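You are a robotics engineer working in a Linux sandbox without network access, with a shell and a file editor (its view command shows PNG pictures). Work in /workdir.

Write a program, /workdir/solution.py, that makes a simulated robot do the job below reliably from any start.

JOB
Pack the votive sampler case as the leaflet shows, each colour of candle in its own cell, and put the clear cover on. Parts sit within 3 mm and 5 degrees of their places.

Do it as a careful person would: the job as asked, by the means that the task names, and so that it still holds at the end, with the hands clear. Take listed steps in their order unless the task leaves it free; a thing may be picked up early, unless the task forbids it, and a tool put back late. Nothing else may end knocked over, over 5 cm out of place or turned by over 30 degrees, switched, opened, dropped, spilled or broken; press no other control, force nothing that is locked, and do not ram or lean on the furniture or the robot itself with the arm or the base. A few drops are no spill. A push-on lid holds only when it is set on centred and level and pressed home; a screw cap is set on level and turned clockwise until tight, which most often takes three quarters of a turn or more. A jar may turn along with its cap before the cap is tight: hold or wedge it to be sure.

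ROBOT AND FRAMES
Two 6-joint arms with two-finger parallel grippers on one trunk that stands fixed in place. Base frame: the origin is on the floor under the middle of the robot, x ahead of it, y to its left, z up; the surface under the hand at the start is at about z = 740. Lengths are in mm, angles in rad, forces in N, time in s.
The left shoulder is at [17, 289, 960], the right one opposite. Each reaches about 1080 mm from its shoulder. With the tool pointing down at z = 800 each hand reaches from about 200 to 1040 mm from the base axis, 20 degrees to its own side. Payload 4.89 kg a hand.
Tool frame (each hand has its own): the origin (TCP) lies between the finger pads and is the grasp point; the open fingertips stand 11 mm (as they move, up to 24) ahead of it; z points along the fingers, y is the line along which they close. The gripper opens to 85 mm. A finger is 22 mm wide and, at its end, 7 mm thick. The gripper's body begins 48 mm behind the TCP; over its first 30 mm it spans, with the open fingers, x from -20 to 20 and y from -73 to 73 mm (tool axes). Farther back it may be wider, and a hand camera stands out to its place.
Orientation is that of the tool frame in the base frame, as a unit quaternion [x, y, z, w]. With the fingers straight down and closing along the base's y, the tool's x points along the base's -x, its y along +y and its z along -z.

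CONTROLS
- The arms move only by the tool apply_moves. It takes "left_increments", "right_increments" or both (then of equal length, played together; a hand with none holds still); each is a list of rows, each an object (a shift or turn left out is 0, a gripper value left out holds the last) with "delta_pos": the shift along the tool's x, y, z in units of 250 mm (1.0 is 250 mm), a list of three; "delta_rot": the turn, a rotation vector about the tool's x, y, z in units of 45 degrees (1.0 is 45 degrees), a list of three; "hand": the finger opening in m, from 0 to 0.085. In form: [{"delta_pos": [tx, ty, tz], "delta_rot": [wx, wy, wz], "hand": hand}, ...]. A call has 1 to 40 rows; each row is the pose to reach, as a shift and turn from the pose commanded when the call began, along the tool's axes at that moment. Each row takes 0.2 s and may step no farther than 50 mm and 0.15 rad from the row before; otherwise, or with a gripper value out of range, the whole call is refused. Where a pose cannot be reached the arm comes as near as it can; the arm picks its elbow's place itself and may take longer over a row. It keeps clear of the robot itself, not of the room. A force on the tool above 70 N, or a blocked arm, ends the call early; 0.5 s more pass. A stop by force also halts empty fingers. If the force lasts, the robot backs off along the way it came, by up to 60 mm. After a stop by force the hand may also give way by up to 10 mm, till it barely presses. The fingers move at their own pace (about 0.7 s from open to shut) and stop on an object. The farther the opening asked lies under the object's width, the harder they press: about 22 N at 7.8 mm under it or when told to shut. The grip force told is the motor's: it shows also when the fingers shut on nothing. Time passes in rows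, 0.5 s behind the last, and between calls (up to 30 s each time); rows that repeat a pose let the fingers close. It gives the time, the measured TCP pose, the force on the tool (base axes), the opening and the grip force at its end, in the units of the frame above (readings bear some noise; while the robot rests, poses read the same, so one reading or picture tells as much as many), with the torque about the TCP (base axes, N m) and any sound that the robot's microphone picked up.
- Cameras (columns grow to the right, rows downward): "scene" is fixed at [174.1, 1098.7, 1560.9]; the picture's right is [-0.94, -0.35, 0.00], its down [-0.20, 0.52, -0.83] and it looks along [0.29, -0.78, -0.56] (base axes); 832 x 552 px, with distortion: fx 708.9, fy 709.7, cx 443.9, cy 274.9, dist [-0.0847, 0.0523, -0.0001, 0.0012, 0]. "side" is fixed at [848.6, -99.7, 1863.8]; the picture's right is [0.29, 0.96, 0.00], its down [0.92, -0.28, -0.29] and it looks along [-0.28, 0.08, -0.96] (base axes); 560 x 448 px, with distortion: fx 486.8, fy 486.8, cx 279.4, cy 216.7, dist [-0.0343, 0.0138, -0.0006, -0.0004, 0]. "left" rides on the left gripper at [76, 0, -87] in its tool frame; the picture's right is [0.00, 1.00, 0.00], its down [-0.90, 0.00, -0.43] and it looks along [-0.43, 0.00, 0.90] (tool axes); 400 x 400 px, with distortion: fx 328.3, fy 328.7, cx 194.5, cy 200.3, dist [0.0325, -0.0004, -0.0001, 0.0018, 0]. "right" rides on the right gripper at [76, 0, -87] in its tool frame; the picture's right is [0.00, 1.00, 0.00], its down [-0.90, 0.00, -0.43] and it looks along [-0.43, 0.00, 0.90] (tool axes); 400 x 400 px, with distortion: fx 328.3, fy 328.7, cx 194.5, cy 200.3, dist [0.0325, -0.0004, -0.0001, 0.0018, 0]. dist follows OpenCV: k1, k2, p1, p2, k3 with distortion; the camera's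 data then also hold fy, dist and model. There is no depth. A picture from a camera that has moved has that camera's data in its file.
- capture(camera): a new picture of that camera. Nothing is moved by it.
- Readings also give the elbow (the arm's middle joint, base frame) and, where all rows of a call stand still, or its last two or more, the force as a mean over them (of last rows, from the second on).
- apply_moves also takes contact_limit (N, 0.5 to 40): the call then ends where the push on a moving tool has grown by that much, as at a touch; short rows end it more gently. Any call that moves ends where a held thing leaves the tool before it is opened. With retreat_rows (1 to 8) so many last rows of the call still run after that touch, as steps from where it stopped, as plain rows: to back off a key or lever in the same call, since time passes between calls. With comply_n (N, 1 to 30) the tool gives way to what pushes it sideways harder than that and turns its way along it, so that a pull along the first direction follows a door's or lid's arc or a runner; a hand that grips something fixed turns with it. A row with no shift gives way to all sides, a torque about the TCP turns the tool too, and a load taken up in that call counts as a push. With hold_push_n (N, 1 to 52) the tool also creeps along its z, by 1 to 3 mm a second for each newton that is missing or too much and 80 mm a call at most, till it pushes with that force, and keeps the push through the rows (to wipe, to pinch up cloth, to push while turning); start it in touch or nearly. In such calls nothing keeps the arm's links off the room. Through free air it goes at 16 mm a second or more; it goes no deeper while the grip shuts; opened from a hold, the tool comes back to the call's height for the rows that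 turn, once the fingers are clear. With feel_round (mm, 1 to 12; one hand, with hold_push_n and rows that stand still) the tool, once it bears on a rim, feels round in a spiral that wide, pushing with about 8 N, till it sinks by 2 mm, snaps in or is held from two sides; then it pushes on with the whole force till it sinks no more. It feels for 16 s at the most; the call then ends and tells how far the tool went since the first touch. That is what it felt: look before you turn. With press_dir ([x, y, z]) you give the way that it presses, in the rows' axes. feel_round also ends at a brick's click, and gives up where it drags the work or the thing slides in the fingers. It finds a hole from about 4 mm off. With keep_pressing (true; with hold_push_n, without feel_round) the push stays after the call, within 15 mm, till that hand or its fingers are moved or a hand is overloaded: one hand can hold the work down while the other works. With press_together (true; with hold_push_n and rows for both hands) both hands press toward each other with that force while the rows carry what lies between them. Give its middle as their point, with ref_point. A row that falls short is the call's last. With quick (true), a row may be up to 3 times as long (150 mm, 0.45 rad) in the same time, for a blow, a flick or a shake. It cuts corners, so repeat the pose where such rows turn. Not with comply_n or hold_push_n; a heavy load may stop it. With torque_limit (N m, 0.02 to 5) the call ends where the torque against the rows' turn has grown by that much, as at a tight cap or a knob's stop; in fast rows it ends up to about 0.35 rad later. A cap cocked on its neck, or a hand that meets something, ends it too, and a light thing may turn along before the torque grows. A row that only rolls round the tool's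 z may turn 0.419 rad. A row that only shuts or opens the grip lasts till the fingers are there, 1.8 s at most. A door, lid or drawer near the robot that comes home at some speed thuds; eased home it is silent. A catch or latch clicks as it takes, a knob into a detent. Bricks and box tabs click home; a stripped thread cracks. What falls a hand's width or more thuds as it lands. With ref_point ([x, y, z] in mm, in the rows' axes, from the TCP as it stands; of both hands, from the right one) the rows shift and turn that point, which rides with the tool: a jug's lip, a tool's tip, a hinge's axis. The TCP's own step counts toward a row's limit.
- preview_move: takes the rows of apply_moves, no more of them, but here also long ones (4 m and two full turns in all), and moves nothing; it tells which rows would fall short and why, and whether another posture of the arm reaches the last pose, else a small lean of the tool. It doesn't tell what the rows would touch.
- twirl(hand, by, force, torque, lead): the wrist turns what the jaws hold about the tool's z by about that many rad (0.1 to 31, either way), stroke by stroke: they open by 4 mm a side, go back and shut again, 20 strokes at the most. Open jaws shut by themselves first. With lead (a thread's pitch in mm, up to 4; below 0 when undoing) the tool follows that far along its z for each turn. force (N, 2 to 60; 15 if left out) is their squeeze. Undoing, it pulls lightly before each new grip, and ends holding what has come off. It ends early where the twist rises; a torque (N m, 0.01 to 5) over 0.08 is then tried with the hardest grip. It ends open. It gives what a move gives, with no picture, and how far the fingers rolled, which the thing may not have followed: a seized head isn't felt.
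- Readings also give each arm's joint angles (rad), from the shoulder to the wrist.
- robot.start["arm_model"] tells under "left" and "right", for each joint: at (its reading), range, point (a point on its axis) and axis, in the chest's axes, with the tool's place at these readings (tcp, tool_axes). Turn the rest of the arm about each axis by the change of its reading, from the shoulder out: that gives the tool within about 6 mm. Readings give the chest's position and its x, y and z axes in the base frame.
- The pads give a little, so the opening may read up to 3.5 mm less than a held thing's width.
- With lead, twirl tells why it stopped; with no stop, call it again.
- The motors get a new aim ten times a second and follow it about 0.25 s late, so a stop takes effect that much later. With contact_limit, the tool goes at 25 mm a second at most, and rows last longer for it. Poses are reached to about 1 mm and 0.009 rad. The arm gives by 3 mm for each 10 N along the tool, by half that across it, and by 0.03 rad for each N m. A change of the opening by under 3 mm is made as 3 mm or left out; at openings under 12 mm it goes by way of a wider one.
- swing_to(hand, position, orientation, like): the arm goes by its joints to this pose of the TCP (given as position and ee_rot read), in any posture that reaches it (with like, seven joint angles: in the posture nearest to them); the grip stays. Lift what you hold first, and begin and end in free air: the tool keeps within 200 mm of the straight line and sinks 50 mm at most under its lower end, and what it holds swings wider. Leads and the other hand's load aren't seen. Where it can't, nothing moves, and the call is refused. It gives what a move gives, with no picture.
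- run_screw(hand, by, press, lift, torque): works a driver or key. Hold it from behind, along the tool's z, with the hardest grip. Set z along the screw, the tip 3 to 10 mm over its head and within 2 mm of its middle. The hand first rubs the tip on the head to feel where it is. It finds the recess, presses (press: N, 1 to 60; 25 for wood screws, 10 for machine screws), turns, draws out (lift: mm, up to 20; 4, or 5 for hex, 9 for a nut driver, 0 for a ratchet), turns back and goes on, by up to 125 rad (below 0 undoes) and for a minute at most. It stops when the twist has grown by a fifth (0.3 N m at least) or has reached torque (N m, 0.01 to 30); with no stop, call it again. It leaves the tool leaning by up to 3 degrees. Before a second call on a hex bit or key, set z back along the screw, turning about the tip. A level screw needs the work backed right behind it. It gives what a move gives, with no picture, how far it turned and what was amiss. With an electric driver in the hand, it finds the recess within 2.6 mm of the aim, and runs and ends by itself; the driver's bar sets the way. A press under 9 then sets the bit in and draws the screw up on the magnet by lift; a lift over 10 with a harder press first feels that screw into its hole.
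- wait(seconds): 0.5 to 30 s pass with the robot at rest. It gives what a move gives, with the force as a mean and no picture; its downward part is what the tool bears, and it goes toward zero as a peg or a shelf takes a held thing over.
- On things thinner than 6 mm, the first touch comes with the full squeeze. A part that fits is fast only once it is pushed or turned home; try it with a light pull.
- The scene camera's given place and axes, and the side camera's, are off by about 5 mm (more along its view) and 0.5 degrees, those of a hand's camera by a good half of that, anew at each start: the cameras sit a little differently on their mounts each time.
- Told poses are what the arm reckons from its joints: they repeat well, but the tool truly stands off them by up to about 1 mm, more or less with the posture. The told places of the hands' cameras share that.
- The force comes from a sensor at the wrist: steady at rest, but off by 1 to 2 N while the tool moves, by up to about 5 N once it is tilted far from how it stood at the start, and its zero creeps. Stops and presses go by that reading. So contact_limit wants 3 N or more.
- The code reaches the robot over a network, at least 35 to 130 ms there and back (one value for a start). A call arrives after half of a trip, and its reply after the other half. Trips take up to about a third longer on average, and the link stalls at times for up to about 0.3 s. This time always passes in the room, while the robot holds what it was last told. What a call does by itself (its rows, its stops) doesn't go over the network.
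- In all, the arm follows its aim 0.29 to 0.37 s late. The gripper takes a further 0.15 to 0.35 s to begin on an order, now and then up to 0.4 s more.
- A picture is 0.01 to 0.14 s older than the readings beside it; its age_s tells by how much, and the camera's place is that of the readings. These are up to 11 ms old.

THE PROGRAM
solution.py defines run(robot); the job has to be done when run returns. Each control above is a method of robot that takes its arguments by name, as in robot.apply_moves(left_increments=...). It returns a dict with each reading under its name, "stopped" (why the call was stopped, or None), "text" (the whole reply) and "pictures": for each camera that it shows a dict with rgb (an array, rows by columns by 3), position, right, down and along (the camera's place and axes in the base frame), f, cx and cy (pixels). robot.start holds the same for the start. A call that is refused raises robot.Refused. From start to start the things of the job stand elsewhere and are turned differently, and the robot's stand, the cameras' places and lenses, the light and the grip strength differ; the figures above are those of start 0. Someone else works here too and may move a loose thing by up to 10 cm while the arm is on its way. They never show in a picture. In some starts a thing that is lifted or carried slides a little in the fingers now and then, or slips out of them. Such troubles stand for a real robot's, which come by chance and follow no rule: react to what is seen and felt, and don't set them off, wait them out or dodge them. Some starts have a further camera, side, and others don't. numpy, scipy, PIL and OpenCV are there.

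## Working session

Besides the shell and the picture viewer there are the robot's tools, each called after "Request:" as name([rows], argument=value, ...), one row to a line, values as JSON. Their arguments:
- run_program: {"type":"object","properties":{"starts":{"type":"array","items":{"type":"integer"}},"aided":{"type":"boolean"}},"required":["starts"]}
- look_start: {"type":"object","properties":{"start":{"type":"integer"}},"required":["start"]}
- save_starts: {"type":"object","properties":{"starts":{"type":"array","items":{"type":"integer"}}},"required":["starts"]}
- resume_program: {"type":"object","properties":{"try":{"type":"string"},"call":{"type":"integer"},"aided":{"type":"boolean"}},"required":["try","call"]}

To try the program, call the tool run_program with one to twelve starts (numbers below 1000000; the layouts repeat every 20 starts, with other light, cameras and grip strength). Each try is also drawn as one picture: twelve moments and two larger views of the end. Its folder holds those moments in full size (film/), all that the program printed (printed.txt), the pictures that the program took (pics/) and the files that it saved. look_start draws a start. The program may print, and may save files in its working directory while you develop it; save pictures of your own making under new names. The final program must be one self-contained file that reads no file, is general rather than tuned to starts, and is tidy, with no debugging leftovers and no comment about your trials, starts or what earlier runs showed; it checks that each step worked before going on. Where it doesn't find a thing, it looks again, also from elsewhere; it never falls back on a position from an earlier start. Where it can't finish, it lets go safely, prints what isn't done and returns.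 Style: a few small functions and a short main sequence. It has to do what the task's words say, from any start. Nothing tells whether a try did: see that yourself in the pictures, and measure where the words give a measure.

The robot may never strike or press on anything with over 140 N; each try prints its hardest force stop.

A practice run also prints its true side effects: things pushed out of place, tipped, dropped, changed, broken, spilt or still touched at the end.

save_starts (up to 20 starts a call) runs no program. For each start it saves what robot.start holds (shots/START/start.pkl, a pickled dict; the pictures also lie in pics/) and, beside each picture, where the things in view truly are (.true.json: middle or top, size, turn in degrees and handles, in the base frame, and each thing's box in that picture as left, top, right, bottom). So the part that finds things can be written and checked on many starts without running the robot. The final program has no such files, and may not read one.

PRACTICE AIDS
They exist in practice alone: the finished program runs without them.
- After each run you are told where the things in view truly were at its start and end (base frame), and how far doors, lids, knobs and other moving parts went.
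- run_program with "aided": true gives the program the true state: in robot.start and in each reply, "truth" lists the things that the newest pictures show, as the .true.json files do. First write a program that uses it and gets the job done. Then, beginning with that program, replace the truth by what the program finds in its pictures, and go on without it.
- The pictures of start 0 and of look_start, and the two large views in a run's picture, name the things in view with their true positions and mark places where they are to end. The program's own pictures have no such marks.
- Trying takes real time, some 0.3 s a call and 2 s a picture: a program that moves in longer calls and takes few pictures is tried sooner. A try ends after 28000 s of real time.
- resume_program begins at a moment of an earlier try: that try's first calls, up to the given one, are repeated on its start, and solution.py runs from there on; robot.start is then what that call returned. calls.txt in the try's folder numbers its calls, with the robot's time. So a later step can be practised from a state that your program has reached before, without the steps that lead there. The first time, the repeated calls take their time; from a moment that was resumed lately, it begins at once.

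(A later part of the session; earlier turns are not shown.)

```bash
cd /workdir && cat p1.py
```

```text
"""Packs the votive sampler case: dividers, glasses, candles, match jar and clear cover.

Lengths are in mm, angles in rad.  A pose is (x, y, z, yaw, pitch, roll) in the base frame and
places the middle of a thing's underside.  Everything is found with the two hand cameras.
"""
from collections import namedtuple
from contextlib import suppress
from functools import cached_property
from itertools import product

import cv2
import numpy as np
from scipy import ndimage
from scipy.spatial.transform import Rotation

TABLE = 740.0
UP = np.array([0.0, 0.0, 1.0])


# ---------------------------------------------------------------- geometry

def wrap(angle, period=2 * np.pi):
    return (angle + period / 2) % period - period / 2


def heading(yaw):
    return np.array([np.cos(yaw), np.sin(yaw), 0.0])


def pose(x, y, z, yaw=0.0, pitch=0.0):
    return np.array([x, y, z, yaw, pitch, 0.0])


def axes(at):
    return Rotation.from_euler('ZYX', at[3:6]).as_matrix()


def place(points, at):
    """Points of a thing's own frame, in the base frame."""
    return np.asarray(points, float) @ axes(at).T + at[:3]


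def local(points, at):
    return (np.asarray(points, float) - at[:3]) @ axes(at)


def absolute(at, frame):
    """A pose given in a frame, in the base frame."""
    return np.r_[place(at[:3], frame), Rotation.from_matrix(axes(frame) @ axes(at)).as_euler('ZYX')]


def relative(at, frame):
    return np.r_[local(at[:3], frame), Rotation.from_matrix(axes(frame).T @ axes(at)).as_euler('ZYX')]


def raised(at, height):
    return at + pose(0, 0, height)


def backed(at, distance):
    """The pose moved along its own z."""
    return absolute(pose(0, 0, distance), at)


def tilt(at):
    return np.arccos(np.cos(at[4]) * np.cos(at[5]))


def corners(xs, ys, zs):
    return np.array([(x, y, z) for x in xs for y in ys for z in zs], float)


def box(x, y, *zs):
    return corners((-x, x), (-y, y), zs)


def rings(*levels):
    return np.array([heading(a) * r + UP * z for r, z in levels for a in np.arange(36) * np.pi / 18])


def outside(points, half):
    """Level distance of points from a centred disc (half = [radius]) or rectangle; negative within."""
    if len(half) == 1:
        return np.hypot(points[..., 0], points[..., 1]) - half[0]
    return (np.abs(points[..., :2]) - half).max(-1)


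def fingertip(opening):
    """How far the fingertips stand ahead of the TCP."""
    return np.interp(opening, (20, 37, 46, 60, 85), (24, 22.6, 21.4, 18.8, 11))


def fingers(opening):
    """Convex pieces of the fingers in the hand's frame: from the TCP, x away from the camera and z toward the wrist."""
    gap, tip = opening / 2, -fingertip(opening)
    pad = corners((-11, 11), (gap, gap + 7), (tip, tip + 38))
    link = np.vstack([corners((-8, 8), (gap + 7, gap + 11), (tip + 10,)), corners((-16, 16), (gap + 3, gap + 24), (tip + 50,))])
    knuckle = np.vstack([corners((-10, 10), (gap + 20, gap + 42), (tip + 36,)), corners((-20, 20), (gap + 3, 78), (48,))])
    return [part * (1, side, 1) for part in (pad, link, knuckle) for side in (1, -1)]


# ---------------------------------------------------------------- the things

# half, height: the room it takes up.  width: between the fingers.  grip: where the fingertips go, along it and above
# its underside.  outlines: convex pieces that show in a picture, the whole first, each with the mix of View.channels
# in which it exceeds its surroundings (None: any edge will do).  presses: points on its top for pressing it home.
Kind = namedtuple('Kind', 'half height width grip outlines presses', defaults=[()])
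DARK, PALE, BLUISH = (-.6, -.6, -.3, 0), (.7, .7, 0, 0), (-.5, 0, .5, 1)
CANDLE = Kind((18.5,), 46, 37, (0, 36.5), [(rings((17, 0), (18.5, 45.5)), None), (rings((18.5, 45.5)), None)])
TINTS = {'red': (.88, .39, -.38), 'orange': (.35, -.43, -.11), 'yellow': (-.12, -.76, .16), 'green': (-.81, -.24, -.25),
         'blue': (-.72, .90, -.12), 'purple': (.22, 1.1, -.25), 'white': (-.20, .20, .40), 'glass': (-.21, .27, .05)}
KINDS = {
    **{colour: CANDLE for colour in TINTS},
    'glass': Kind((23,), 40, 46, (0, 30.5), [(rings((23, 0), (23, 40)), None), (rings((23, 40)), None)]),
    'jar': Kind((20.5,), 64, 41, (0, 33), [(rings((20.5, 0), (20.5, 47), (15.8, 64)), None),
                                           (rings((20.5, 47), (15.8, 64)), None), (rings((15.8, 64)), None)]),
    'long divider': Kind((116, 1.5), 28, 3, (-37, 13), [(box(116, 1.5, 0, 28), PALE)], (-88, 88)),
    'short divider': Kind((57, 1.5), 28, 3, (22, 13), [(box(57, 1.5, 0, 28), PALE)], (-30, 30)),
    'cover': Kind((127, 68), 93, 14, (0, 75), [(np.vstack([box(17, 6, 71), box(19, 7, 93)]), DARK),
                                                 (box(19, 7, 93), None)], (0,)),
    'case': Kind((126.5, 67.5), 34, 0, (), [(np.vstack([box(126.5, 67.5, 0, 5), box(121.5, 62.5, 34)]), BLUISH),
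                                            (box(116.5, 57.5, 34), DARK)]),
    'rack': Kind((126, 52), 34, 0, (), [(box(126, 52, 0, 6), BLUISH)]),
}
RACK_SLOTS = {'long divider': [(0, 40), (0, -40)], 'short divider': [(0, 40), (0, -40), (66, 0), (-66, 0)]}

# The leaflet's steps: each part with its seat in the case (x to the right, y to the back).
COLOURS = ('red', 'orange', 'yellow', 'green', 'blue', 'purple', 'white')
CELLS = [(x, y) for y in (29.5, -29.5) for x in (-88.5, -29.5, 29.5, 88.5)]
STEPS = [('long divider', pose(0, 0, 5)),
         *[('short divider', pose(x, 0, 5, np.pi / 2)) for x in (-59, 0, 59)],
         *[('glass', pose(*cell, 5)) for cell in CELLS[:7]],
         *[(colour, pose(*cell, 10)) for colour, cell in zip(COLOURS, CELLS)],
         ('jar', pose(*CELLS[7], 5)),
         ('cover', pose(0, 0, 5))]


# ---------------------------------------------------------------- pictures

def sample(image, uv):
    uv = np.asarray(uv, np.float32)
    values = cv2.remap(image, uv.reshape(-1, uv.shape[-2], 2), None, cv2.INTER_LINEAR)
    return values.reshape(uv.shape[:-1] + image.shape[2:])


def ramp(value, low, high):
    return np.clip((value - low) / (high - low), 0, 1).astype(np.float32)


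class View:
    """A hand camera's picture.  The mount corrects the camera's told place: a shift (mm) and a turn (1/200 rad)."""

    def __init__(self, picture, mount, hand, opening):
        self.picture, self.mount = picture, mount
        self.blocked = [place(part, hand) for part in fingers(opening)]
        self.rgb = picture['rgb'].astype(np.float32)
        self.told = np.array([picture[k] for k in ('right', 'down', 'along')])
        self.eye = np.array(picture['position'])

    def project(self, points, correction=0):
        mount = self.mount + correction
        turn = cv2.Rodrigues(mount[3:] / 200)[0] @ self.told
        q = (points - (self.eye + mount[:3] @ self.told)) @ turn.T
        x, y = (q[..., k] / np.maximum(q[..., 2], 1) for k in (0, 1))
        k1, k2, p1, p2, _ = self.picture['dist']
        r = np.minimum(x * x + y * y, 2)
        g = 1 + k1 * r + k2 * r * r
        u = x * g + 2 * p1 * x * y + p2 * r
        v = y * g + 2 * p2 * x * y + p1 * r
        u, v = u + 2 * p2 * x * x, v + 2 * p1 * y * y
        return np.stack([self.picture['cx'] + self.picture['f'] * u, self.picture['cy'] + self.picture['fy'] * v], -1)

    def clear(self, margin=5):
        """1 where the picture shows the room; 0 at its border and where the fingers or their load block the view."""
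        mask = np.pad(np.ones(np.subtract(self.rgb.shape[:2], 8), np.float32), 4)
        for points in self.blocked:
            hull = cv2.convexHull(np.clip(self.project(points), -3000, 3000).astype(np.int32))
            cv2.fillConvexPoly(mask, hull, 0)
            cv2.polylines(mask, [hull], True, 0, margin)
        return mask

    @cached_property
    def tint(self):
        """Log red/green, log blue/green and log brightness, each less that of the table top."""
        log = np.log(cv2.GaussianBlur(self.rgb, (0, 0), .8) + 6)
        tint = np.dstack([log[..., 0] - log[..., 1], log[..., 2] - log[..., 1], log.mean(2)])
        wood = (tint[..., 0] > .1) & (tint[..., 0] < .5) & (tint[..., 1] < -.22) & (tint[..., 1] > -.6)
        if wood.sum() < 2000:
            return tint - np.float32((.29, -.36, 4.6))
        wood &= tint[..., 2] > np.percentile(tint[wood, 2], 90) - .6
        return tint - np.median(tint[wood], 0)

    @cached_property
    def channels(self):
        """Red, green, blue, and a blueness that shadows leave alone."""
        return np.dstack([self.rgb, 100 * self.tint[..., 1]])

    def likeness(self, name):
        """How much each pixel looks like that thing, from 0 to 1."""
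        red, blue, light = np.moveaxis(self.tint, 2, 0)
        if name == 'table':
            return ramp(np.hypot(red, blue), .26, .18) * ramp(light, -.9, -.7)
        if name == 'case':
            return ramp(light, -.25, -.6) * ramp(red, -.3, -.15) * ramp(blue, .06, .14)
        if name == 'rack':
            return ramp(light, -.1, -.4) * ramp(blue - red, .6, .9)
        if name == 'cover':
            return ramp(light - cv2.blur(light, (61, 61)), -.1, -.3) * ramp(red, -.15, -.05) * ramp(red, .6, .4)
        if name in RACK_SLOTS:
            return ramp(light, -.1, .35) * ramp(np.hypot(red + .06, blue - .04), .2, .1)
        if name == 'jar':
            detail = np.abs(light - cv2.GaussianBlur(light, (0, 0), 2))
            return ramp(cv2.GaussianBlur(detail, (0, 0), 2), .012, .035) * ramp(np.hypot(red, blue), .65, .45)
        want = np.float32(TINTS[name])
        size = np.hypot(*want[:2])
        along = (red * want[0] + blue * want[1]) / size ** 2
        across = np.abs(red * want[1] - blue * want[0]) / size
        darkest = .15 if name == 'white' else want[2] - .4
        return (ramp(along, .3, .7) * ramp(along, 2.4, 1.8) * ramp(across, .12 + .25 * size, .06 + .12 * size)
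                * ramp(light, darkest - .2, darkest))


# ---------------------------------------------------------------- finding things roughly

STEP = 3.0
GRID = np.dstack(np.meshgrid(np.arange(220, 1250, STEP), np.arange(-820, 700, STEP), [0.0]))


def plan_view(views, name, *heights):
    """How much the views agree that a place has the thing's look at all these heights: -0.5 to 0.5."""
    total, weights = -2e-4, 1e-3
    for view in views:
        like, clear = view.likeness(name), view.clear(margin=11)
        layers = [view.project(GRID + UP * (TABLE + h)) for h in heights]
        steep = (view.eye[2] - TABLE) / np.linalg.norm(GRID + UP * TABLE - view.eye, axis=2)
        weight = np.min([sample(clear, uv) for uv in layers], 0) * steep ** 4
        total = total + weight * (np.min([sample(like, uv) for uv in layers], 0) - .5)
        weights = weights + weight
    return (total / weights).astype(np.float32)


def spot(views, name, allowed=1):
    """Likely places of a thing on the table (of a divider: lying flat), as (score, pose), best first."""
    kind = KINDS[name]
    half, heights = {'case': ((121.5, 62.5), (5, 34)), 'rack': (kind.half, (5,)), 'cover': ((19, 7), (71, 92)),
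                     'jar': (kind.half, (10, 40)), 'long divider': ((116, 14), (5,)),
                     'short divider': ((57, 14), (5,))}.get(name, (kind.half, (3, kind.height - 3)))
    seen, band = plan_view(views, name, *heights), min(14, half[-1] * .6 + 3)
    span = np.arange(-int((sum(half) + band) / STEP), int((sum(half) + band) / STEP) + 1) * STEP
    patch = np.dstack(np.meshgrid(span, span, [0.0]))
    yaws = np.arange(0, np.pi, .06) if len(half) == 2 else [0.0]
    scores = []
    for yaw in yaws:
        gap = outside(local(patch, pose(0, 0, 0, yaw)), half)
        inner, outer = (gap < 0) & (gap > -band), (gap > 1.5) & (gap < band)
        scores.append(cv2.filter2D(seen, -1, inner / inner.sum() - outer / outer.sum(), borderType=cv2.BORDER_CONSTANT))
    best, turn = np.max(scores, 0) * allowed, np.take(yaws, np.argmax(scores, 0))
    peaks = (best == ndimage.maximum_filter(best, int(2.6 * half[0] / STEP))) & (best > .1)
    found = [(score, pose(x, y, TABLE, yaw)) for score, (x, y, _), yaw in zip(best[peaks], GRID[peaks], turn[peaks])]
    return sorted(found, key=lambda f: -f[0])


# ---------------------------------------------------------------- measuring things by their outlines

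def outline(view, hull, state):
    """Points along a hull's outline (own frame), with their pixels and outward normals in the picture."""
    def pixels(points):
        return view.project(place(points, state[:6]), state[6:])

    ring = hull[cv2.convexHull(pixels(hull).astype(np.float32), returnPoints=False)[:, 0]]
    sides = np.roll(ring, -1, 0) - ring
    counts = np.maximum(2, 60 * np.linalg.norm(sides, axis=1) / np.linalg.norm(view.eye - state[:3])).astype(int)
    along = np.concatenate([(np.arange(n) + 1) / (n + 1) for n in counts])[:, None]
    sides = np.repeat(sides, counts, 0)
    points = np.repeat(ring, counts, 0) + along * sides
    tangent = pixels(points + sides * 1e-3) - pixels(points)
    return points, pixels(points), tangent[:, ::-1] * (1, -1) / (np.linalg.norm(tangent, axis=1)[:, None] + 1e-9)


def edges(view, uv, normals, reach, contrast):
    """For each pixel, the best edge along its normal, and whether there is one."""
    offsets = np.arange(-reach - 3, reach + 3.1, .5)
    line = uv[:, None] + offsets[:, None] * normals[:, None]
    profile = np.mean([sample(view.channels, line + k * normals[:, None, ::-1] * (1, -1)) for k in (-1, 0, 1)], 0)
    fall = -2 * ndimage.gaussian_filter1d(profile, 1.6, axis=1, order=1)
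    strength = np.linalg.norm(fall[..., :3], axis=2) if contrast is None else fall @ contrast
    peaks = strength * (strength == ndimage.maximum_filter1d(strength, 3, axis=1)) * (np.abs(offsets) <= reach)
    best = np.clip((peaks * np.exp(-(offsets / reach) ** 2)).argmax(1), 1, len(offsets) - 2)
    rows = np.arange(len(uv))
    a, b, c = (strength[rows, best + k] for k in (-1, 0, 1))
    offset = offsets[best] + .25 * np.clip((a - c) / np.minimum(a - 2 * b + c, -1e-6), -2, 2)
    return uv + offset[:, None] * normals, peaks[rows, best] > 2


def fit(views, name, guess, slack, reaches=(10, 6, 4, 2.5, 2), mount_slack=np.zeros(6)):
    """Fits a pose to the edges in the views; slack says how far each figure may stray from the guess.

    Returns the pose, the share of the outline that lies on edges, and a correction of the camera's mount.
    """
    start, scale = np.r_[guess, np.zeros(6)], np.r_[slack, mount_slack]
    steps, state = np.diag(scale)[scale > 0], start.copy()
    masks = [view.clear() for view in views]
    for reach in reaches:
        matches, shown = [], 0
        for view, mask in zip(views, masks):
            for hull, contrast in KINDS[name].outlines[:1 if reach > 3 else None]:
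                points, uv, normals = outline(view, hull, state)
                target, found = edges(view, uv, normals, reach, contrast)
                free = sample(mask, uv) > .99
                found &= free & (sample(mask, target) > .99)
                matches.append((view, points[found], target[found], normals[found]))
                shown += free.sum()

        def misses(x):
            return np.concatenate([((v.project(place(p, x[:6]), x[6:]) - t) * n).sum(1) for v, p, t, n in matches])

        for _ in range(4):
            miss = misses(state)
            slope = np.array([(misses(state + step * 1e-3) - miss) * 1e3 for step in steps])
            weighted = slope / (miss ** 2 + (.25 * reach) ** 2)
            strayed = (state - start)[scale > 0] / scale[scale > 0]
            state = state - np.linalg.solve(weighted @ slope.T + np.eye(len(steps)), weighted @ miss + strayed) @ steps
    return state[:6], (np.abs(misses(state)) < 1).sum() / max(shown, 40), state[6:]
```

```bash
cd /workdir && cat p2.py
```

```text
def sliding(slack):
    """The slack of a thing that rests on a known level."""
    return slack, slack, 0, .008 * slack, 0, 0


def measure(views, name, guess, slack):
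    """The best fit from the guess and from places round it, as (pose, share of the outline on edges)."""
    best = guess, 0
    for shift in (0, *[1.3 * slack[0] * heading(k * np.pi / 3) for k in range(6)]):
        at, share, _ = fit(views, name, np.r_[guess[:3] + shift, guess[3:]], slack)
        best = max(best, (at, share), key=lambda found: found[1])
        if share > .75:
            break
    return best


def nearest(views, at):
    """The views that show a place best."""
    def remoteness(view):
        return np.linalg.norm(view.eye + (100, 0, 0) - at[:3]) - 500 * sample(view.clear(), view.project(at[None, :3]))[0]

    return sorted(views, key=remoteness)[:4]


def fallen(views, name, near, allowed):
    """How a thing rests that doesn't stand properly: upright or on its side, and level or propped on something."""
    kind = KINDS[name]
    if name in RACK_SLOTS:
        places = [at + pose(0, 0, 0, turn) for _, at in spot(views, name, allowed)[:4] for turn in (0, np.pi)]
    else:
        places = [near + pose(0, 0, 0, k * np.pi / 6) for k in range(12) if len(kind.half) == 1]
    guesses = [near] + [backed(at + (0, 0, kind.half[-1], 0, 0, np.pi / 2), -kind.height / 2) for at in places]
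    found = []
    for guess, (slack, doubt) in product(guesses, (((8, 8, 0, .2, 0, 0), 0), ((12, 12, 10, .1, .2, .2), .15))):
        at, share, _ = fit(nearest(views, guess), name, guess, slack, (8, 5, 3, 2))
        found.append((share - doubt, at))
    return max(found, key=lambda f: f[0])[1]


# ---------------------------------------------------------------- the arms

HOVER = 75


class Setback(Exception):
    """A step didn't go as planned; the job goes on after a new look at the table."""


class Arm:
    """One arm.  Its aims are poses of the hand's frame; with pitch and roll at 0 the fingers point down."""
    FLIP = np.diag([-1.0, 1.0, -1.0])

    def __init__(self, robot, name):
        self.robot, self.name, self.reading = robot, name, robot.start
        self.side = 1 if name == 'left' else -1
        self.shoulder = np.array([60, 420 * self.side, 960])
        self.mount = np.zeros(6)
        self.load = self.hold = None

    def read(self, what):
        return np.array(self.reading[f'{self.name}_{what}'])

    @property
    def tool(self):
        return Rotation.from_quat(self.read('ee_rot')).as_matrix()

    @property
    def at(self):
        return np.r_[self.read('position'), Rotation.from_matrix(self.tool @ self.FLIP).as_euler('ZYX')]

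    def azimuth(self, aim):
        x, y, _ = place(242 * UP, aim) - self.shoulder
        return np.arctan2(y, x) + self.side * np.arcsin(min(1, 134 / np.hypot(x, y)))

    def posture(self, aim):
        """For an aim: by how much it overstretches the arm, the wrist's roll, and points round the wrist."""
        ahead, _, back = axes(aim).T
        wrist, across = place(242 * UP, aim), heading(self.azimuth(aim) + np.pi / 2)
        out = np.cross(across, back) / np.linalg.norm(np.cross(across, back))
        joint = wrist - 100 * out + 134 * self.side * across
        housing = [joint + 51 * self.side * across + 42 * k * out for k in (-1, 1)]
        return (np.linalg.norm(joint - self.shoulder) - 813, np.arctan2(ahead @ np.cross(back, out), ahead @ out),
                np.vstack([wrist + box(45, 45, -45), housing]))

    def within_reach(self, aim):
        return np.r_[aim[:3] - max(0, self.posture(aim)[0]) * heading(self.azimuth(aim)), aim[3:]]

    def play(self, rows, **limits):
        self.reading = self.robot.apply_moves(**{f'{self.name}_increments': rows}, **limits)
        return self.reading['stopped']

    def move(self, *aims, **limits):
        """Goes through the aims, the wrist turning the way its joint allows.  Returns why it stopped early, if it did."""
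        aims = np.array([self.at, *aims])
        aims[:, 3] = [self.azimuth(aim) + wrap(aim[3] - self.azimuth(aim)) for aim in aims]
        path = []
        for a, b in zip(aims, aims[1:]):
            count = 1 + int(max(np.linalg.norm((b - a)[:3]) / (8 if limits else 45), np.abs(b - a)[3:].sum() / .14))
            path += list(np.linspace(a, b, count + 1)[1:])
        path += path[-1:] * 2
        for first in range(0, len(path), 40):
            tcp, tool = self.at[:3], self.tool
            rows = [{'delta_pos': list((aim[:3] - tcp) @ tool / 250),
                     'delta_rot': list(Rotation.from_matrix(tool.T @ axes(aim) @ self.FLIP).as_rotvec() / (np.pi / 4))}
                    for aim in path[first:first + 40]]
            if stopped := self.play(rows, **limits):
                return stopped

    def go(self, *aims):
        """A move through free air, made good where it ends off its aim."""
        aims = [self.within_reach(aim) for aim in aims]
        stopped = self.move(*aims)
        if not stopped and np.linalg.norm((self.at - aims[-1])[:3]) > .7:
            stopped = self.move(aims[-1])
        if stopped:
            raise Setback(f'the {self.name} arm {stopped}')

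    def feel(self, aim, force=5, beyond=0):
        """Goes slowly to the aim, or on beyond it, till it touches.  Returns how far short of the aim it is then."""
        self.move(raised(aim, -beyond), contact_limit=force)
        return local(self.at[:3], aim)[2]

    def ease(self, height):
        """Comes down to that height in short steps, and gives way to whatever pushes the load aside."""
        self.play([{}] * 5)
        rest = self.read('mean force')
        for _ in range(36):
            push = self.read('mean force') - rest
            step = .5 * heading(np.arctan2(push[1], push[0])) if push[2] > 1 else -1.5 * UP
            if self.at[2] < height or self.play([{'delta_pos': list(step @ self.tool / 250)}] * 5):
                return

    def open(self, opening):
        self.play([{'hand': max(0, opening) / 1000}] * 3)

    def spans(self, width):
        return max(1, width - 5) < self.read('opening') < width + 3

    def grip(self, thing, at, width):
        """Shuts the fingers on a thing at that pose.  They centre it and square it up if it stands along them."""
        self.open(width - 10)
        if not self.spans(width):
            raise Setback(f'the fingers missed the {thing.name}')
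        hold = relative(at, self.at)
        self.load, self.hold = thing, hold if tilt(hold) > 1 else hold * (1, 0, 1, 0, 1, 0)

    def aim_for(self, goal):
        """The hand's pose that brings its load to the goal."""
        return absolute(relative(np.zeros(6), self.hold), goal)

    def release(self, level):
        """Lets the load stand on that level, and rises."""
        thing, self.load = self.load, None
        x, y, _, yaw, _, _ = absolute(self.hold, self.at)
        self.open(thing.width + 9)
        thing.at = pose(x, y, level, yaw)
        self.go(raised(self.at, HOVER))

    def look(self):
        return View(self.robot.capture(camera=self.name)['pictures'][self.name], self.mount, self.at, self.read('opening'))

    def look_past_load(self):
        """A picture of the room.  It also tells how the load sits between the fingers, where it may have slid."""
        view, thing, guess = self.look(), self.load, absolute(self.hold, self.at)
        slack = (2, 1, 0, 0, 0, 0) if thing.name in RACK_SLOTS else (.1, .1, 0, 0, 0, 0)
        at, share = measure([view], thing.name, guess, slack)
        if thing.round:
            slid, slid_share = measure([view], thing.name, guess, (4, 4, 6, 0, .1, 0))
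            at, share = (slid, slid_share) if slid_share > max(share + .3, .6) else (at, share)
        if share > .5:
            self.hold = relative(at, self.at) * (1, 1, 1, 0, 1, 0)
        view.blocked.append(place(thing.kind.outlines[0][0], absolute(self.hold, self.at)))
        return view


# ---------------------------------------------------------------- the room

class Thing:
    def __init__(self, name, at):
        self.name, self.kind, self.at = name, KINDS[name], at
        self.round = len(self.kind.half) == 1
        self.packed = False

    @property
    def middle(self):
        return place(self.kind.height / 2 * UP, self.at)

    @property
    def lying(self):
        return tilt(self.at) > 1

    @property
    def width(self):
        return self.kind.height if self.lying and not self.round else self.kind.width

    def gap(self, points):
        """How far the points are from the room that it takes up."""
        inside, height = local(points, self.at), self.kind.height
        return np.maximum(outside(inside, self.kind.half), np.abs(inside[..., 2] - height / 2) - height / 2)

    def grasps(self):
        """Hand poses for gripping it; an upright round thing may be taken from any side, also with the hand leaning."""
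        (along, height), ahead = self.kind.grip, fingertip(self.width)
        if self.lying:
            tips = absolute(np.array([-1.3 * along, -min(8, self.kind.half[-1]), 14, 0, 0, -np.pi / 2]), self.at)
            return [absolute(pose(0, 0, ahead, turn + self.round * np.pi / 2), tips) for turn in (0, np.pi)]
        turns, leans = (24, (0, .25, .45, .6)) if self.round else (2, (0,))
        return [backed(absolute(pose(*along * heading(turn)[:2], height - 10 * lean, turn, -lean), self.at), ahead)
                for turn, lean in product(np.arange(turns) * 2 * np.pi / turns, leans)]


class Room:
    """The table top, the walls behind it and to its right, and the leaflet that leans back on its stand."""

    def __init__(self, views):
        wood = plan_view(views, 'table', 0)
        labels, count = ndimage.label(ndimage.binary_opening(wood > .3, np.ones((9, 9))))
        if not count:
            raise Setback('the table is not to be seen')
        top = GRID[labels == np.bincount(labels[labels > 0]).argmax()]
        self.low, self.high = top.min(0), top.max(0)
        self.top = ((GRID >= self.low) & (GRID <= self.high)).all(2)
        paper = ndimage.uniform_filter(np.where(self.top, wood, 0), (141, 65))
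        self.leaflet = GRID[np.unravel_index(paper.argmin(), paper.shape)] + (-98, 0, TABLE)

    def gap(self, points):
        x, y, z = np.moveaxis(points - self.leaflet, -1, 0)
        return np.min([np.max([.53 * z - .85 * x, np.abs(y) - 212, z - 270], 0),
                       self.high[0] + 8 - points[..., 0], points[..., 1] - self.low[1] + 8], 0)

    def free(self, things, margin):
        """Where on the table nothing is nearer than the margin."""
        return self.top & (np.min([other.gap(GRID + UP * TABLE) for other in (self, *things)], 0) > margin)

    def lane(self, arm, aim):
        """The place nearest to the aim where the hand can travel and turn with any load."""
        out = np.array([min(aim[0], self.leaflet[0] - 110), max(aim[1], self.low[1] + 190)]) - arm.shoulder[:2]
        return np.r_[arm.shoulder[:2] + out * min(1, 860 / np.linalg.norm(out)), max(aim[2], 935), aim[3:]]


# ---------------------------------------------------------------- the job

BODY = np.vstack([box(20, 73, 48), corners((-100, -75, -50), (-22, 0, 22), (62,))])
SURVEY = {'left': [(380, 470, 0), (650, 480, 0), (780, 260, 0), (520, 300, 0), (620, 90, 0), (360, 140, 0)],
          'right': [(380, -340, -.9), (650, -340, -.7), (780, -260, 0), (520, -280, 0), (620, -90, 0), (360, -140, 0)]}


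class Packer:
    def __init__(self, robot):
        self.arms = [Arm(robot, 'left'), Arm(robot, 'right')]
        self.room = self.case = None
        self.things = []

    def other(self, arm):
        return self.arms[arm is self.arms[0]]

    def park(self, arm):
        rest = pose(340, 370 * arm.side, 1060)
        if np.linalg.norm((arm.at - rest)[:3]) > 5:
            arm.go(*[self.room.lane(arm, arm.at)] if self.room else [], rest)

    def travel(self, arm, aim):
        self.park(self.other(arm))
        near = np.linalg.norm((arm.at - aim)[:2]) < 25 and abs(wrap(arm.at[3] - aim[3])) < .2
        arm.go(*[] if near else [self.room.lane(arm, arm.at), self.room.lane(arm, aim)], aim)

    def tour(self, arm, aims):
        """Pictures from high above the table."""
        self.park(self.other(arm))
        if not arm.load:
            arm.open(85)
        views = []
        for aim in aims:
            arm.go(aim)
            views.append(arm.look())
            if arm.load:
                views[-1].blocked.append(place(arm.load.kind.outlines[0][0], absolute(arm.hold, arm.at)))
        return views

    def calibrate(self, arm, views, case):
        """Corrects the camera's mount, so that views of the case from all sides agree."""
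        aims = [pose(case[0] + x, case[1], z, arm.azimuth(case) + turn)
                for x, z, turn in ((0, 980, 0), (0, 935, 1.5), (40, 1020, -1.5), (0, 950, -2.8))]
        _, share, correction = fit(views + self.tour(arm, aims), 'case', case, sliding(10), (14, 8, 5, 3, 2, 2),
                                   mount_slack=(3, 3, 3, 1.2, 1.2, 1.2))
        if share < .6:
            raise Setback('the views of the case disagree')
        arm.mount += correction

    def find(self, views, name, count, known):
        """The likeliest things of that name, besides those known."""
        if name in RACK_SLOTS:
            rack = next(thing for thing in known if thing.name == 'rack')
            known = [thing for thing in known if thing is not rack]
            guesses = [(0, absolute(pose(x, y, 6), rack.at)) for x, y in RACK_SLOTS[name]]
            guesses = [g for g in guesses if all(thing.gap(g[1][:3]) > 12 for thing in known)]
        else:
            guesses = spot(views, name, self.room.free(known, 10))[:count + 2]
        found = []
        for score, guess in guesses:
            at, share, _ = fit(nearest(views, guess), name, guess, sliding(4), (5, 3, 2))
            found.append((score + share, share, at))
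        if len(found) < count:
            raise Setback(f'the {name} is not to be seen')
        things = []
        for _, share, at in sorted(found, key=lambda f: -f[0])[:count]:
            doubtful = share < .62 and KINDS[name].width
            things.append(Thing(name, fallen(views, name, at, self.room.free(known + things, 3)) if doubtful else at))
        return things

    def take_stock(self):
        """Looks over the whole table for the case and for the parts that are neither in it nor in a hand."""
        tours = [self.tour(arm, [pose(x, y, 1080, yaw) for x, y, yaw in SURVEY[arm.name]]) for arm in self.arms]
        views = sum(tours, [])
        self.room = Room(views)
        case, = self.find(views, 'case', 1, [])
        for arm, own in list(zip(self.arms, tours))[::-1]:
            if not arm.mount.any():
                self.calibrate(arm, own, case.at)
        front = self.case.at[3] if self.case else -np.pi / 2
        case.at[3] = front + wrap(case.at[3] - front, np.pi)
        held = [arm.load for arm in self.arms if arm.load]
        inside = [t for t in self.things if t not in (self.case, *held) and self.case.gap(t.at[:3]) < 0]
        for thing in inside:
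            thing.at = absolute(relative(thing.at, self.case.at), case.at)
        self.case, self.things = case, [case, *inside, *held]
        for name in ('rack', *RACK_SLOTS, 'cover', *COLOURS, 'glass', 'jar'):
            if count := ['rack', *(name for name, _ in STEPS)].count(name) - sum(t.name == name for t in self.things):
                self.things += self.find(views, name, count, self.things)

    def plan(self, arms, aims, thing):
        """The best (arm, aim, opening) of those that reach and keep clear, or None."""
        others = [t for t in self.things if t is not thing and t.name not in RACK_SLOTS and (t.round or t.gap(thing.middle) > 0)]
        options = []
        for arm, aim, opening in product(arms, aims, thing.width + np.array((20, 9))):
            _, roll, wrist = arm.posture(aim)
            if abs(roll) < 2.85 and arm.posture(raised(aim, 25))[0] < 0:
                points = np.vstack([place(np.vstack([*fingers(opening)[:4], BODY]), aim), wrist])
                gap = min(other.gap(points).min() for other in (self.room, *others))
                cost = (60 * abs(aim[4]) - min(gap, 12) - .6 * opening + abs(wrap(aim[3] - arm.azimuth(aim)))
                        + np.linalg.norm(aim[:3] - arm.shoulder) / 100)
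                options += [(cost, arm, aim, opening)] * bool(gap > 1)
        return min(options, key=lambda option: option[0])[1:] if options else None

    def check(self, views, thing, slack=6):
        """Measures a resting thing anew."""
        at, share = measure(views, thing.name, thing.at, sliding(slack))
        if share < .48:
            raise Setback(f'the {thing.name} is not where it was')
        thing.at = at

    def drag_clear(self, thing):
        """Draws a flat divider away from whatever it lies against, under a fingertip."""
        others = [self.room] + [t for t in self.things if t is not thing]
        shift = max((heading(thing.at[3] + np.pi / 2) * k for k in (-25, 25)),
                    key=lambda shift: min(t.gap(thing.middle + shift) for t in others))
        arm = min(self.arms, key=lambda arm: arm.posture(thing.at * (1, 1, 1, 0, 0, 0))[0])
        aim = pose(*thing.middle + UP * fingertip(0), wrap(thing.at[3] + np.pi / 2, np.pi))
        self.travel(arm, raised(aim, HOVER))
        arm.open(0)
        if arm.feel(aim, beyond=5) < 6:
            arm.move(arm.at + pose(*shift), hold_push_n=6)

    def pick(self, thing):
        """Grips the thing and lifts it.  Returns the arm that holds it."""
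        choice = self.plan(self.arms, thing.grasps(), thing)
        if not choice:
            if thing.lying and not thing.round:
                self.drag_clear(thing)
            raise Setback(f'there is no way to grip the {thing.name}')
        arm, aim, opening = choice
        if not thing.lying:
            thing.at = absolute(pose(0, 0, 0, relative(aim, thing.at)[3]), thing.at)
        grasp = relative(aim, thing.at)
        top = local(thing.kind.outlines[0][0], grasp)[:, 2].max() + fingertip(thing.width)
        self.travel(arm, backed(aim, HOVER))
        arm.open(opening)
        for slack, distance in ((6, top + 16), (3, top + 10)):
            self.check([arm.look()], thing, slack)
            arm.go(backed(absolute(grasp, thing.at), distance))
        if arm.feel(absolute(grasp, thing.at), beyond=3 * thing.lying) > 2:
            raise Setback(f'the fingers met something over the {thing.name}')
        arm.grip(thing, thing.at, thing.width)
        arm.go(raised(arm.at, 30), raised(arm.at, HOVER))
        return arm

    def hand_over(self, giver):
        """Holds out a thing that lay on its side, half upright, for the other hand to take by its top."""
        thing, taker, kind = giver.load, self.other(giver), giver.load.kind
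        grasp = pose(kind.grip[0], 0, kind.grip[1] + fingertip(kind.width), thing.round * np.pi / 2)
        meetings = [np.array([500, 0, 920, yaw + (giver.side < 0) * np.pi, 0, np.pi / 4]) for yaw in np.linspace(-.6, .6, 7)]
        meeting = min(meetings, key=lambda at: max(2, abs(giver.posture(giver.aim_for(at))[1]),
                                                   abs(taker.posture(absolute(grasp, at))[1])) + abs(np.sin(at[3])) / 9)
        self.travel(giver, giver.aim_for(meeting))
        at = absolute(giver.hold, giver.at)
        aim = absolute(grasp, at)
        taker.open(kind.width + 20)
        taker.go(backed(aim, 160), backed(aim, 30))
        if taker.feel(aim) > 2:
            raise Setback(f'the fingers met something over the {thing.name}')
        taker.grip(thing, absolute(pose(0, 0, 0, grasp[3]), at), kind.width)
        giver.open(thing.width + 20)
        giver.load, thing.at = None, pose(*thing.at[:2], TABLE)
        giver.go(backed(giver.at, HOVER))
        return taker

    def free_place(self, arm):
        """A hand's pose that stands its load on a free part of the table, where it can be gripped again from above."""
        thing = arm.load
        free = self.room.free([t for t in self.things if t is not thing], thing.kind.half[0] + 10)
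        easy = (arm.at[:3] + arm.shoulder + (500, -200 * arm.side, 0)) / 2
        places = GRID[::8, ::8][ndimage.binary_erosion(free, iterations=12)[::8, ::8]]
        for x, y, _ in sorted(places, key=lambda xyz: np.linalg.norm((xyz - easy)[:2])):
            thing.at = pose(x, y, TABLE)
            again = self.plan([arm], thing.grasps(), thing)
            choice = self.plan([arm], [arm.aim_for(pose(x, y, TABLE, yaw)) for yaw in np.arange(-3, 3, .25)], thing)
            if choice and again and tilt(again[1]) < .1:
                return choice[1]
        raise Setback(f'there is no room for the {thing.name}')

    def set_down(self, arm, aim):
        self.travel(arm, raised(aim, HOVER))
        arm.feel(aim, beyond=10)
        arm.release(TABLE)

    def square_up(self, arm, seat):
        """Presses a held divider on the case's wall.  That levels it between the fingers and tells how high it sits."""
        wall = pose(0, 60, 34, seat[3]) if arm.load.name == 'long divider' else pose(119, 0, 34, seat[3])
        aim = arm.aim_for(absolute(wall, self.case.at))
        arm.go(raised(aim, 45))
        arm.hold[2] -= arm.feel(aim, 12, beyond=15)
        arm.go(raised(arm.at, 15))

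    def insert(self, arm, seat):
        """Lowers the load into its seat, round things with the fingers in the cell's corners.  Lets go if it went in."""
        thing, case = arm.load, self.case
        seats = [seat + pose(0, 0, 0, k * np.pi / 4) for k in ((1, 3, 5, 7) if thing.round else (0, 4))]
        seat = min(seats, key=lambda s: abs(wrap(s[3] + case.at[3] - arm.azimuth(case.at))))

        def over(height):
            return raised(arm.aim_for(absolute(seat, case.at)), height)

        yaw = seat[3] + case.at[3]
        self.travel(arm, pose(*case.at[:2] - 40 * heading(yaw)[:2], 945, yaw))
        views = [arm.look_past_load()]
        self.check(views, case)
        if thing.name in RACK_SLOTS:
            self.square_up(arm, seat)
        arm.go(over(HOVER))
        if arm.feel(over(44)) < 2:
            self.check(views + [arm.look_past_load()], case, 1.5)
            arm.go(over(38))
            if thing.name in RACK_SLOTS:
                arm.ease(over(10)[2])
            if arm.feel(over(0), beyond=8) < 8 and arm.spans(thing.width):
                return arm.release(TABLE + seat[2])
        arm.go(raised(arm.at, HOVER))

    def press_home(self, arm, thing, seat):
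        """Presses on its top with shut fingers.  Returns whether that lies as low as it should."""
        goal = absolute(seat, self.case.at)
        arm.open(0)
        for _ in range(2):
            heights = []
            for x in thing.kind.presses:
                top = pose(*place((x, 0, thing.kind.height + fingertip(0)), goal), arm.at[3])
                arm.go(raised(top, 36))
                heights.append(arm.feel(top, 12, beyond=6))
                arm.go(raised(top, 36))
            if np.abs(heights).max() < 2.5:
                return True
        return False

    def sits_right(self, arm, thing, seat):
        """Whether a round thing is seen in its seat."""
        self.check([arm.look()], thing, 2)
        return np.linalg.norm((relative(thing.at, self.case.at) - seat)[:2]) < 2

    def pack(self, name, seat):
        """Brings a thing of that name into its seat, taking it up again if need be."""
        arm = next((arm for arm in self.arms if arm.load), None)
        loose = [t for t in self.things if t.name == name and not t.packed]
        thing = arm.load if arm else min(loose, key=lambda t: self.case.gap(t.at[:3]))
        for _ in range(5):
            if not (arm and arm.load):
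                arm = self.pick(thing)
            if thing.lying:
                arm = self.hand_over(arm)
            if name in RACK_SLOTS or max(tilt(arm.hold), tilt(thing.at)) < .12:
                self.insert(arm, seat)
            if not arm.load:
                thing.packed = (self.sits_right if thing.round else self.press_home)(arm, thing, seat)
            elif not arm.spans(thing.width):
                raise Setback(f'the {name} has slipped out')
            elif name not in RACK_SLOTS:
                self.set_down(arm, self.free_place(arm))
            if thing.packed:
                return
        raise Setback(f'the {name} does not go into its seat')

    def back_off(self):
        """Takes the hands clear."""
        for arm in sorted(self.arms, key=lambda arm: bool(arm.load)):
            if arm.load and not arm.spans(arm.load.width):
                arm.load = None
            if arm.at[2] < 1000:
                if not arm.load:
                    arm.open(min(85, arm.read('opening') + 12))
                arm.go(backed(arm.at, HOVER))
            self.park(arm)

    def give_up(self):
        """Puts back what is still held."""
        self.back_off()
        for arm in self.arms:
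            if arm.load:
                self.set_down(arm, arm.aim_for(arm.load.at))
        self.back_off()


def run(robot):
    packer, steps = Packer(robot), list(STEPS)
    for _ in range(10):
        try:
            packer.back_off()
            if not steps:
                return print('The case is packed and covered.')
            packer.take_stock()
            while steps:
                packer.pack(*steps[0])
                steps.pop(0)
        except (Setback, robot.Refused) as setback:
            print('Setback:', setback)
    with suppress(Setback, robot.Refused):
        packer.give_up()
    print('Not packed:', ', '.join(name for name, _ in steps) or 'nothing')
```

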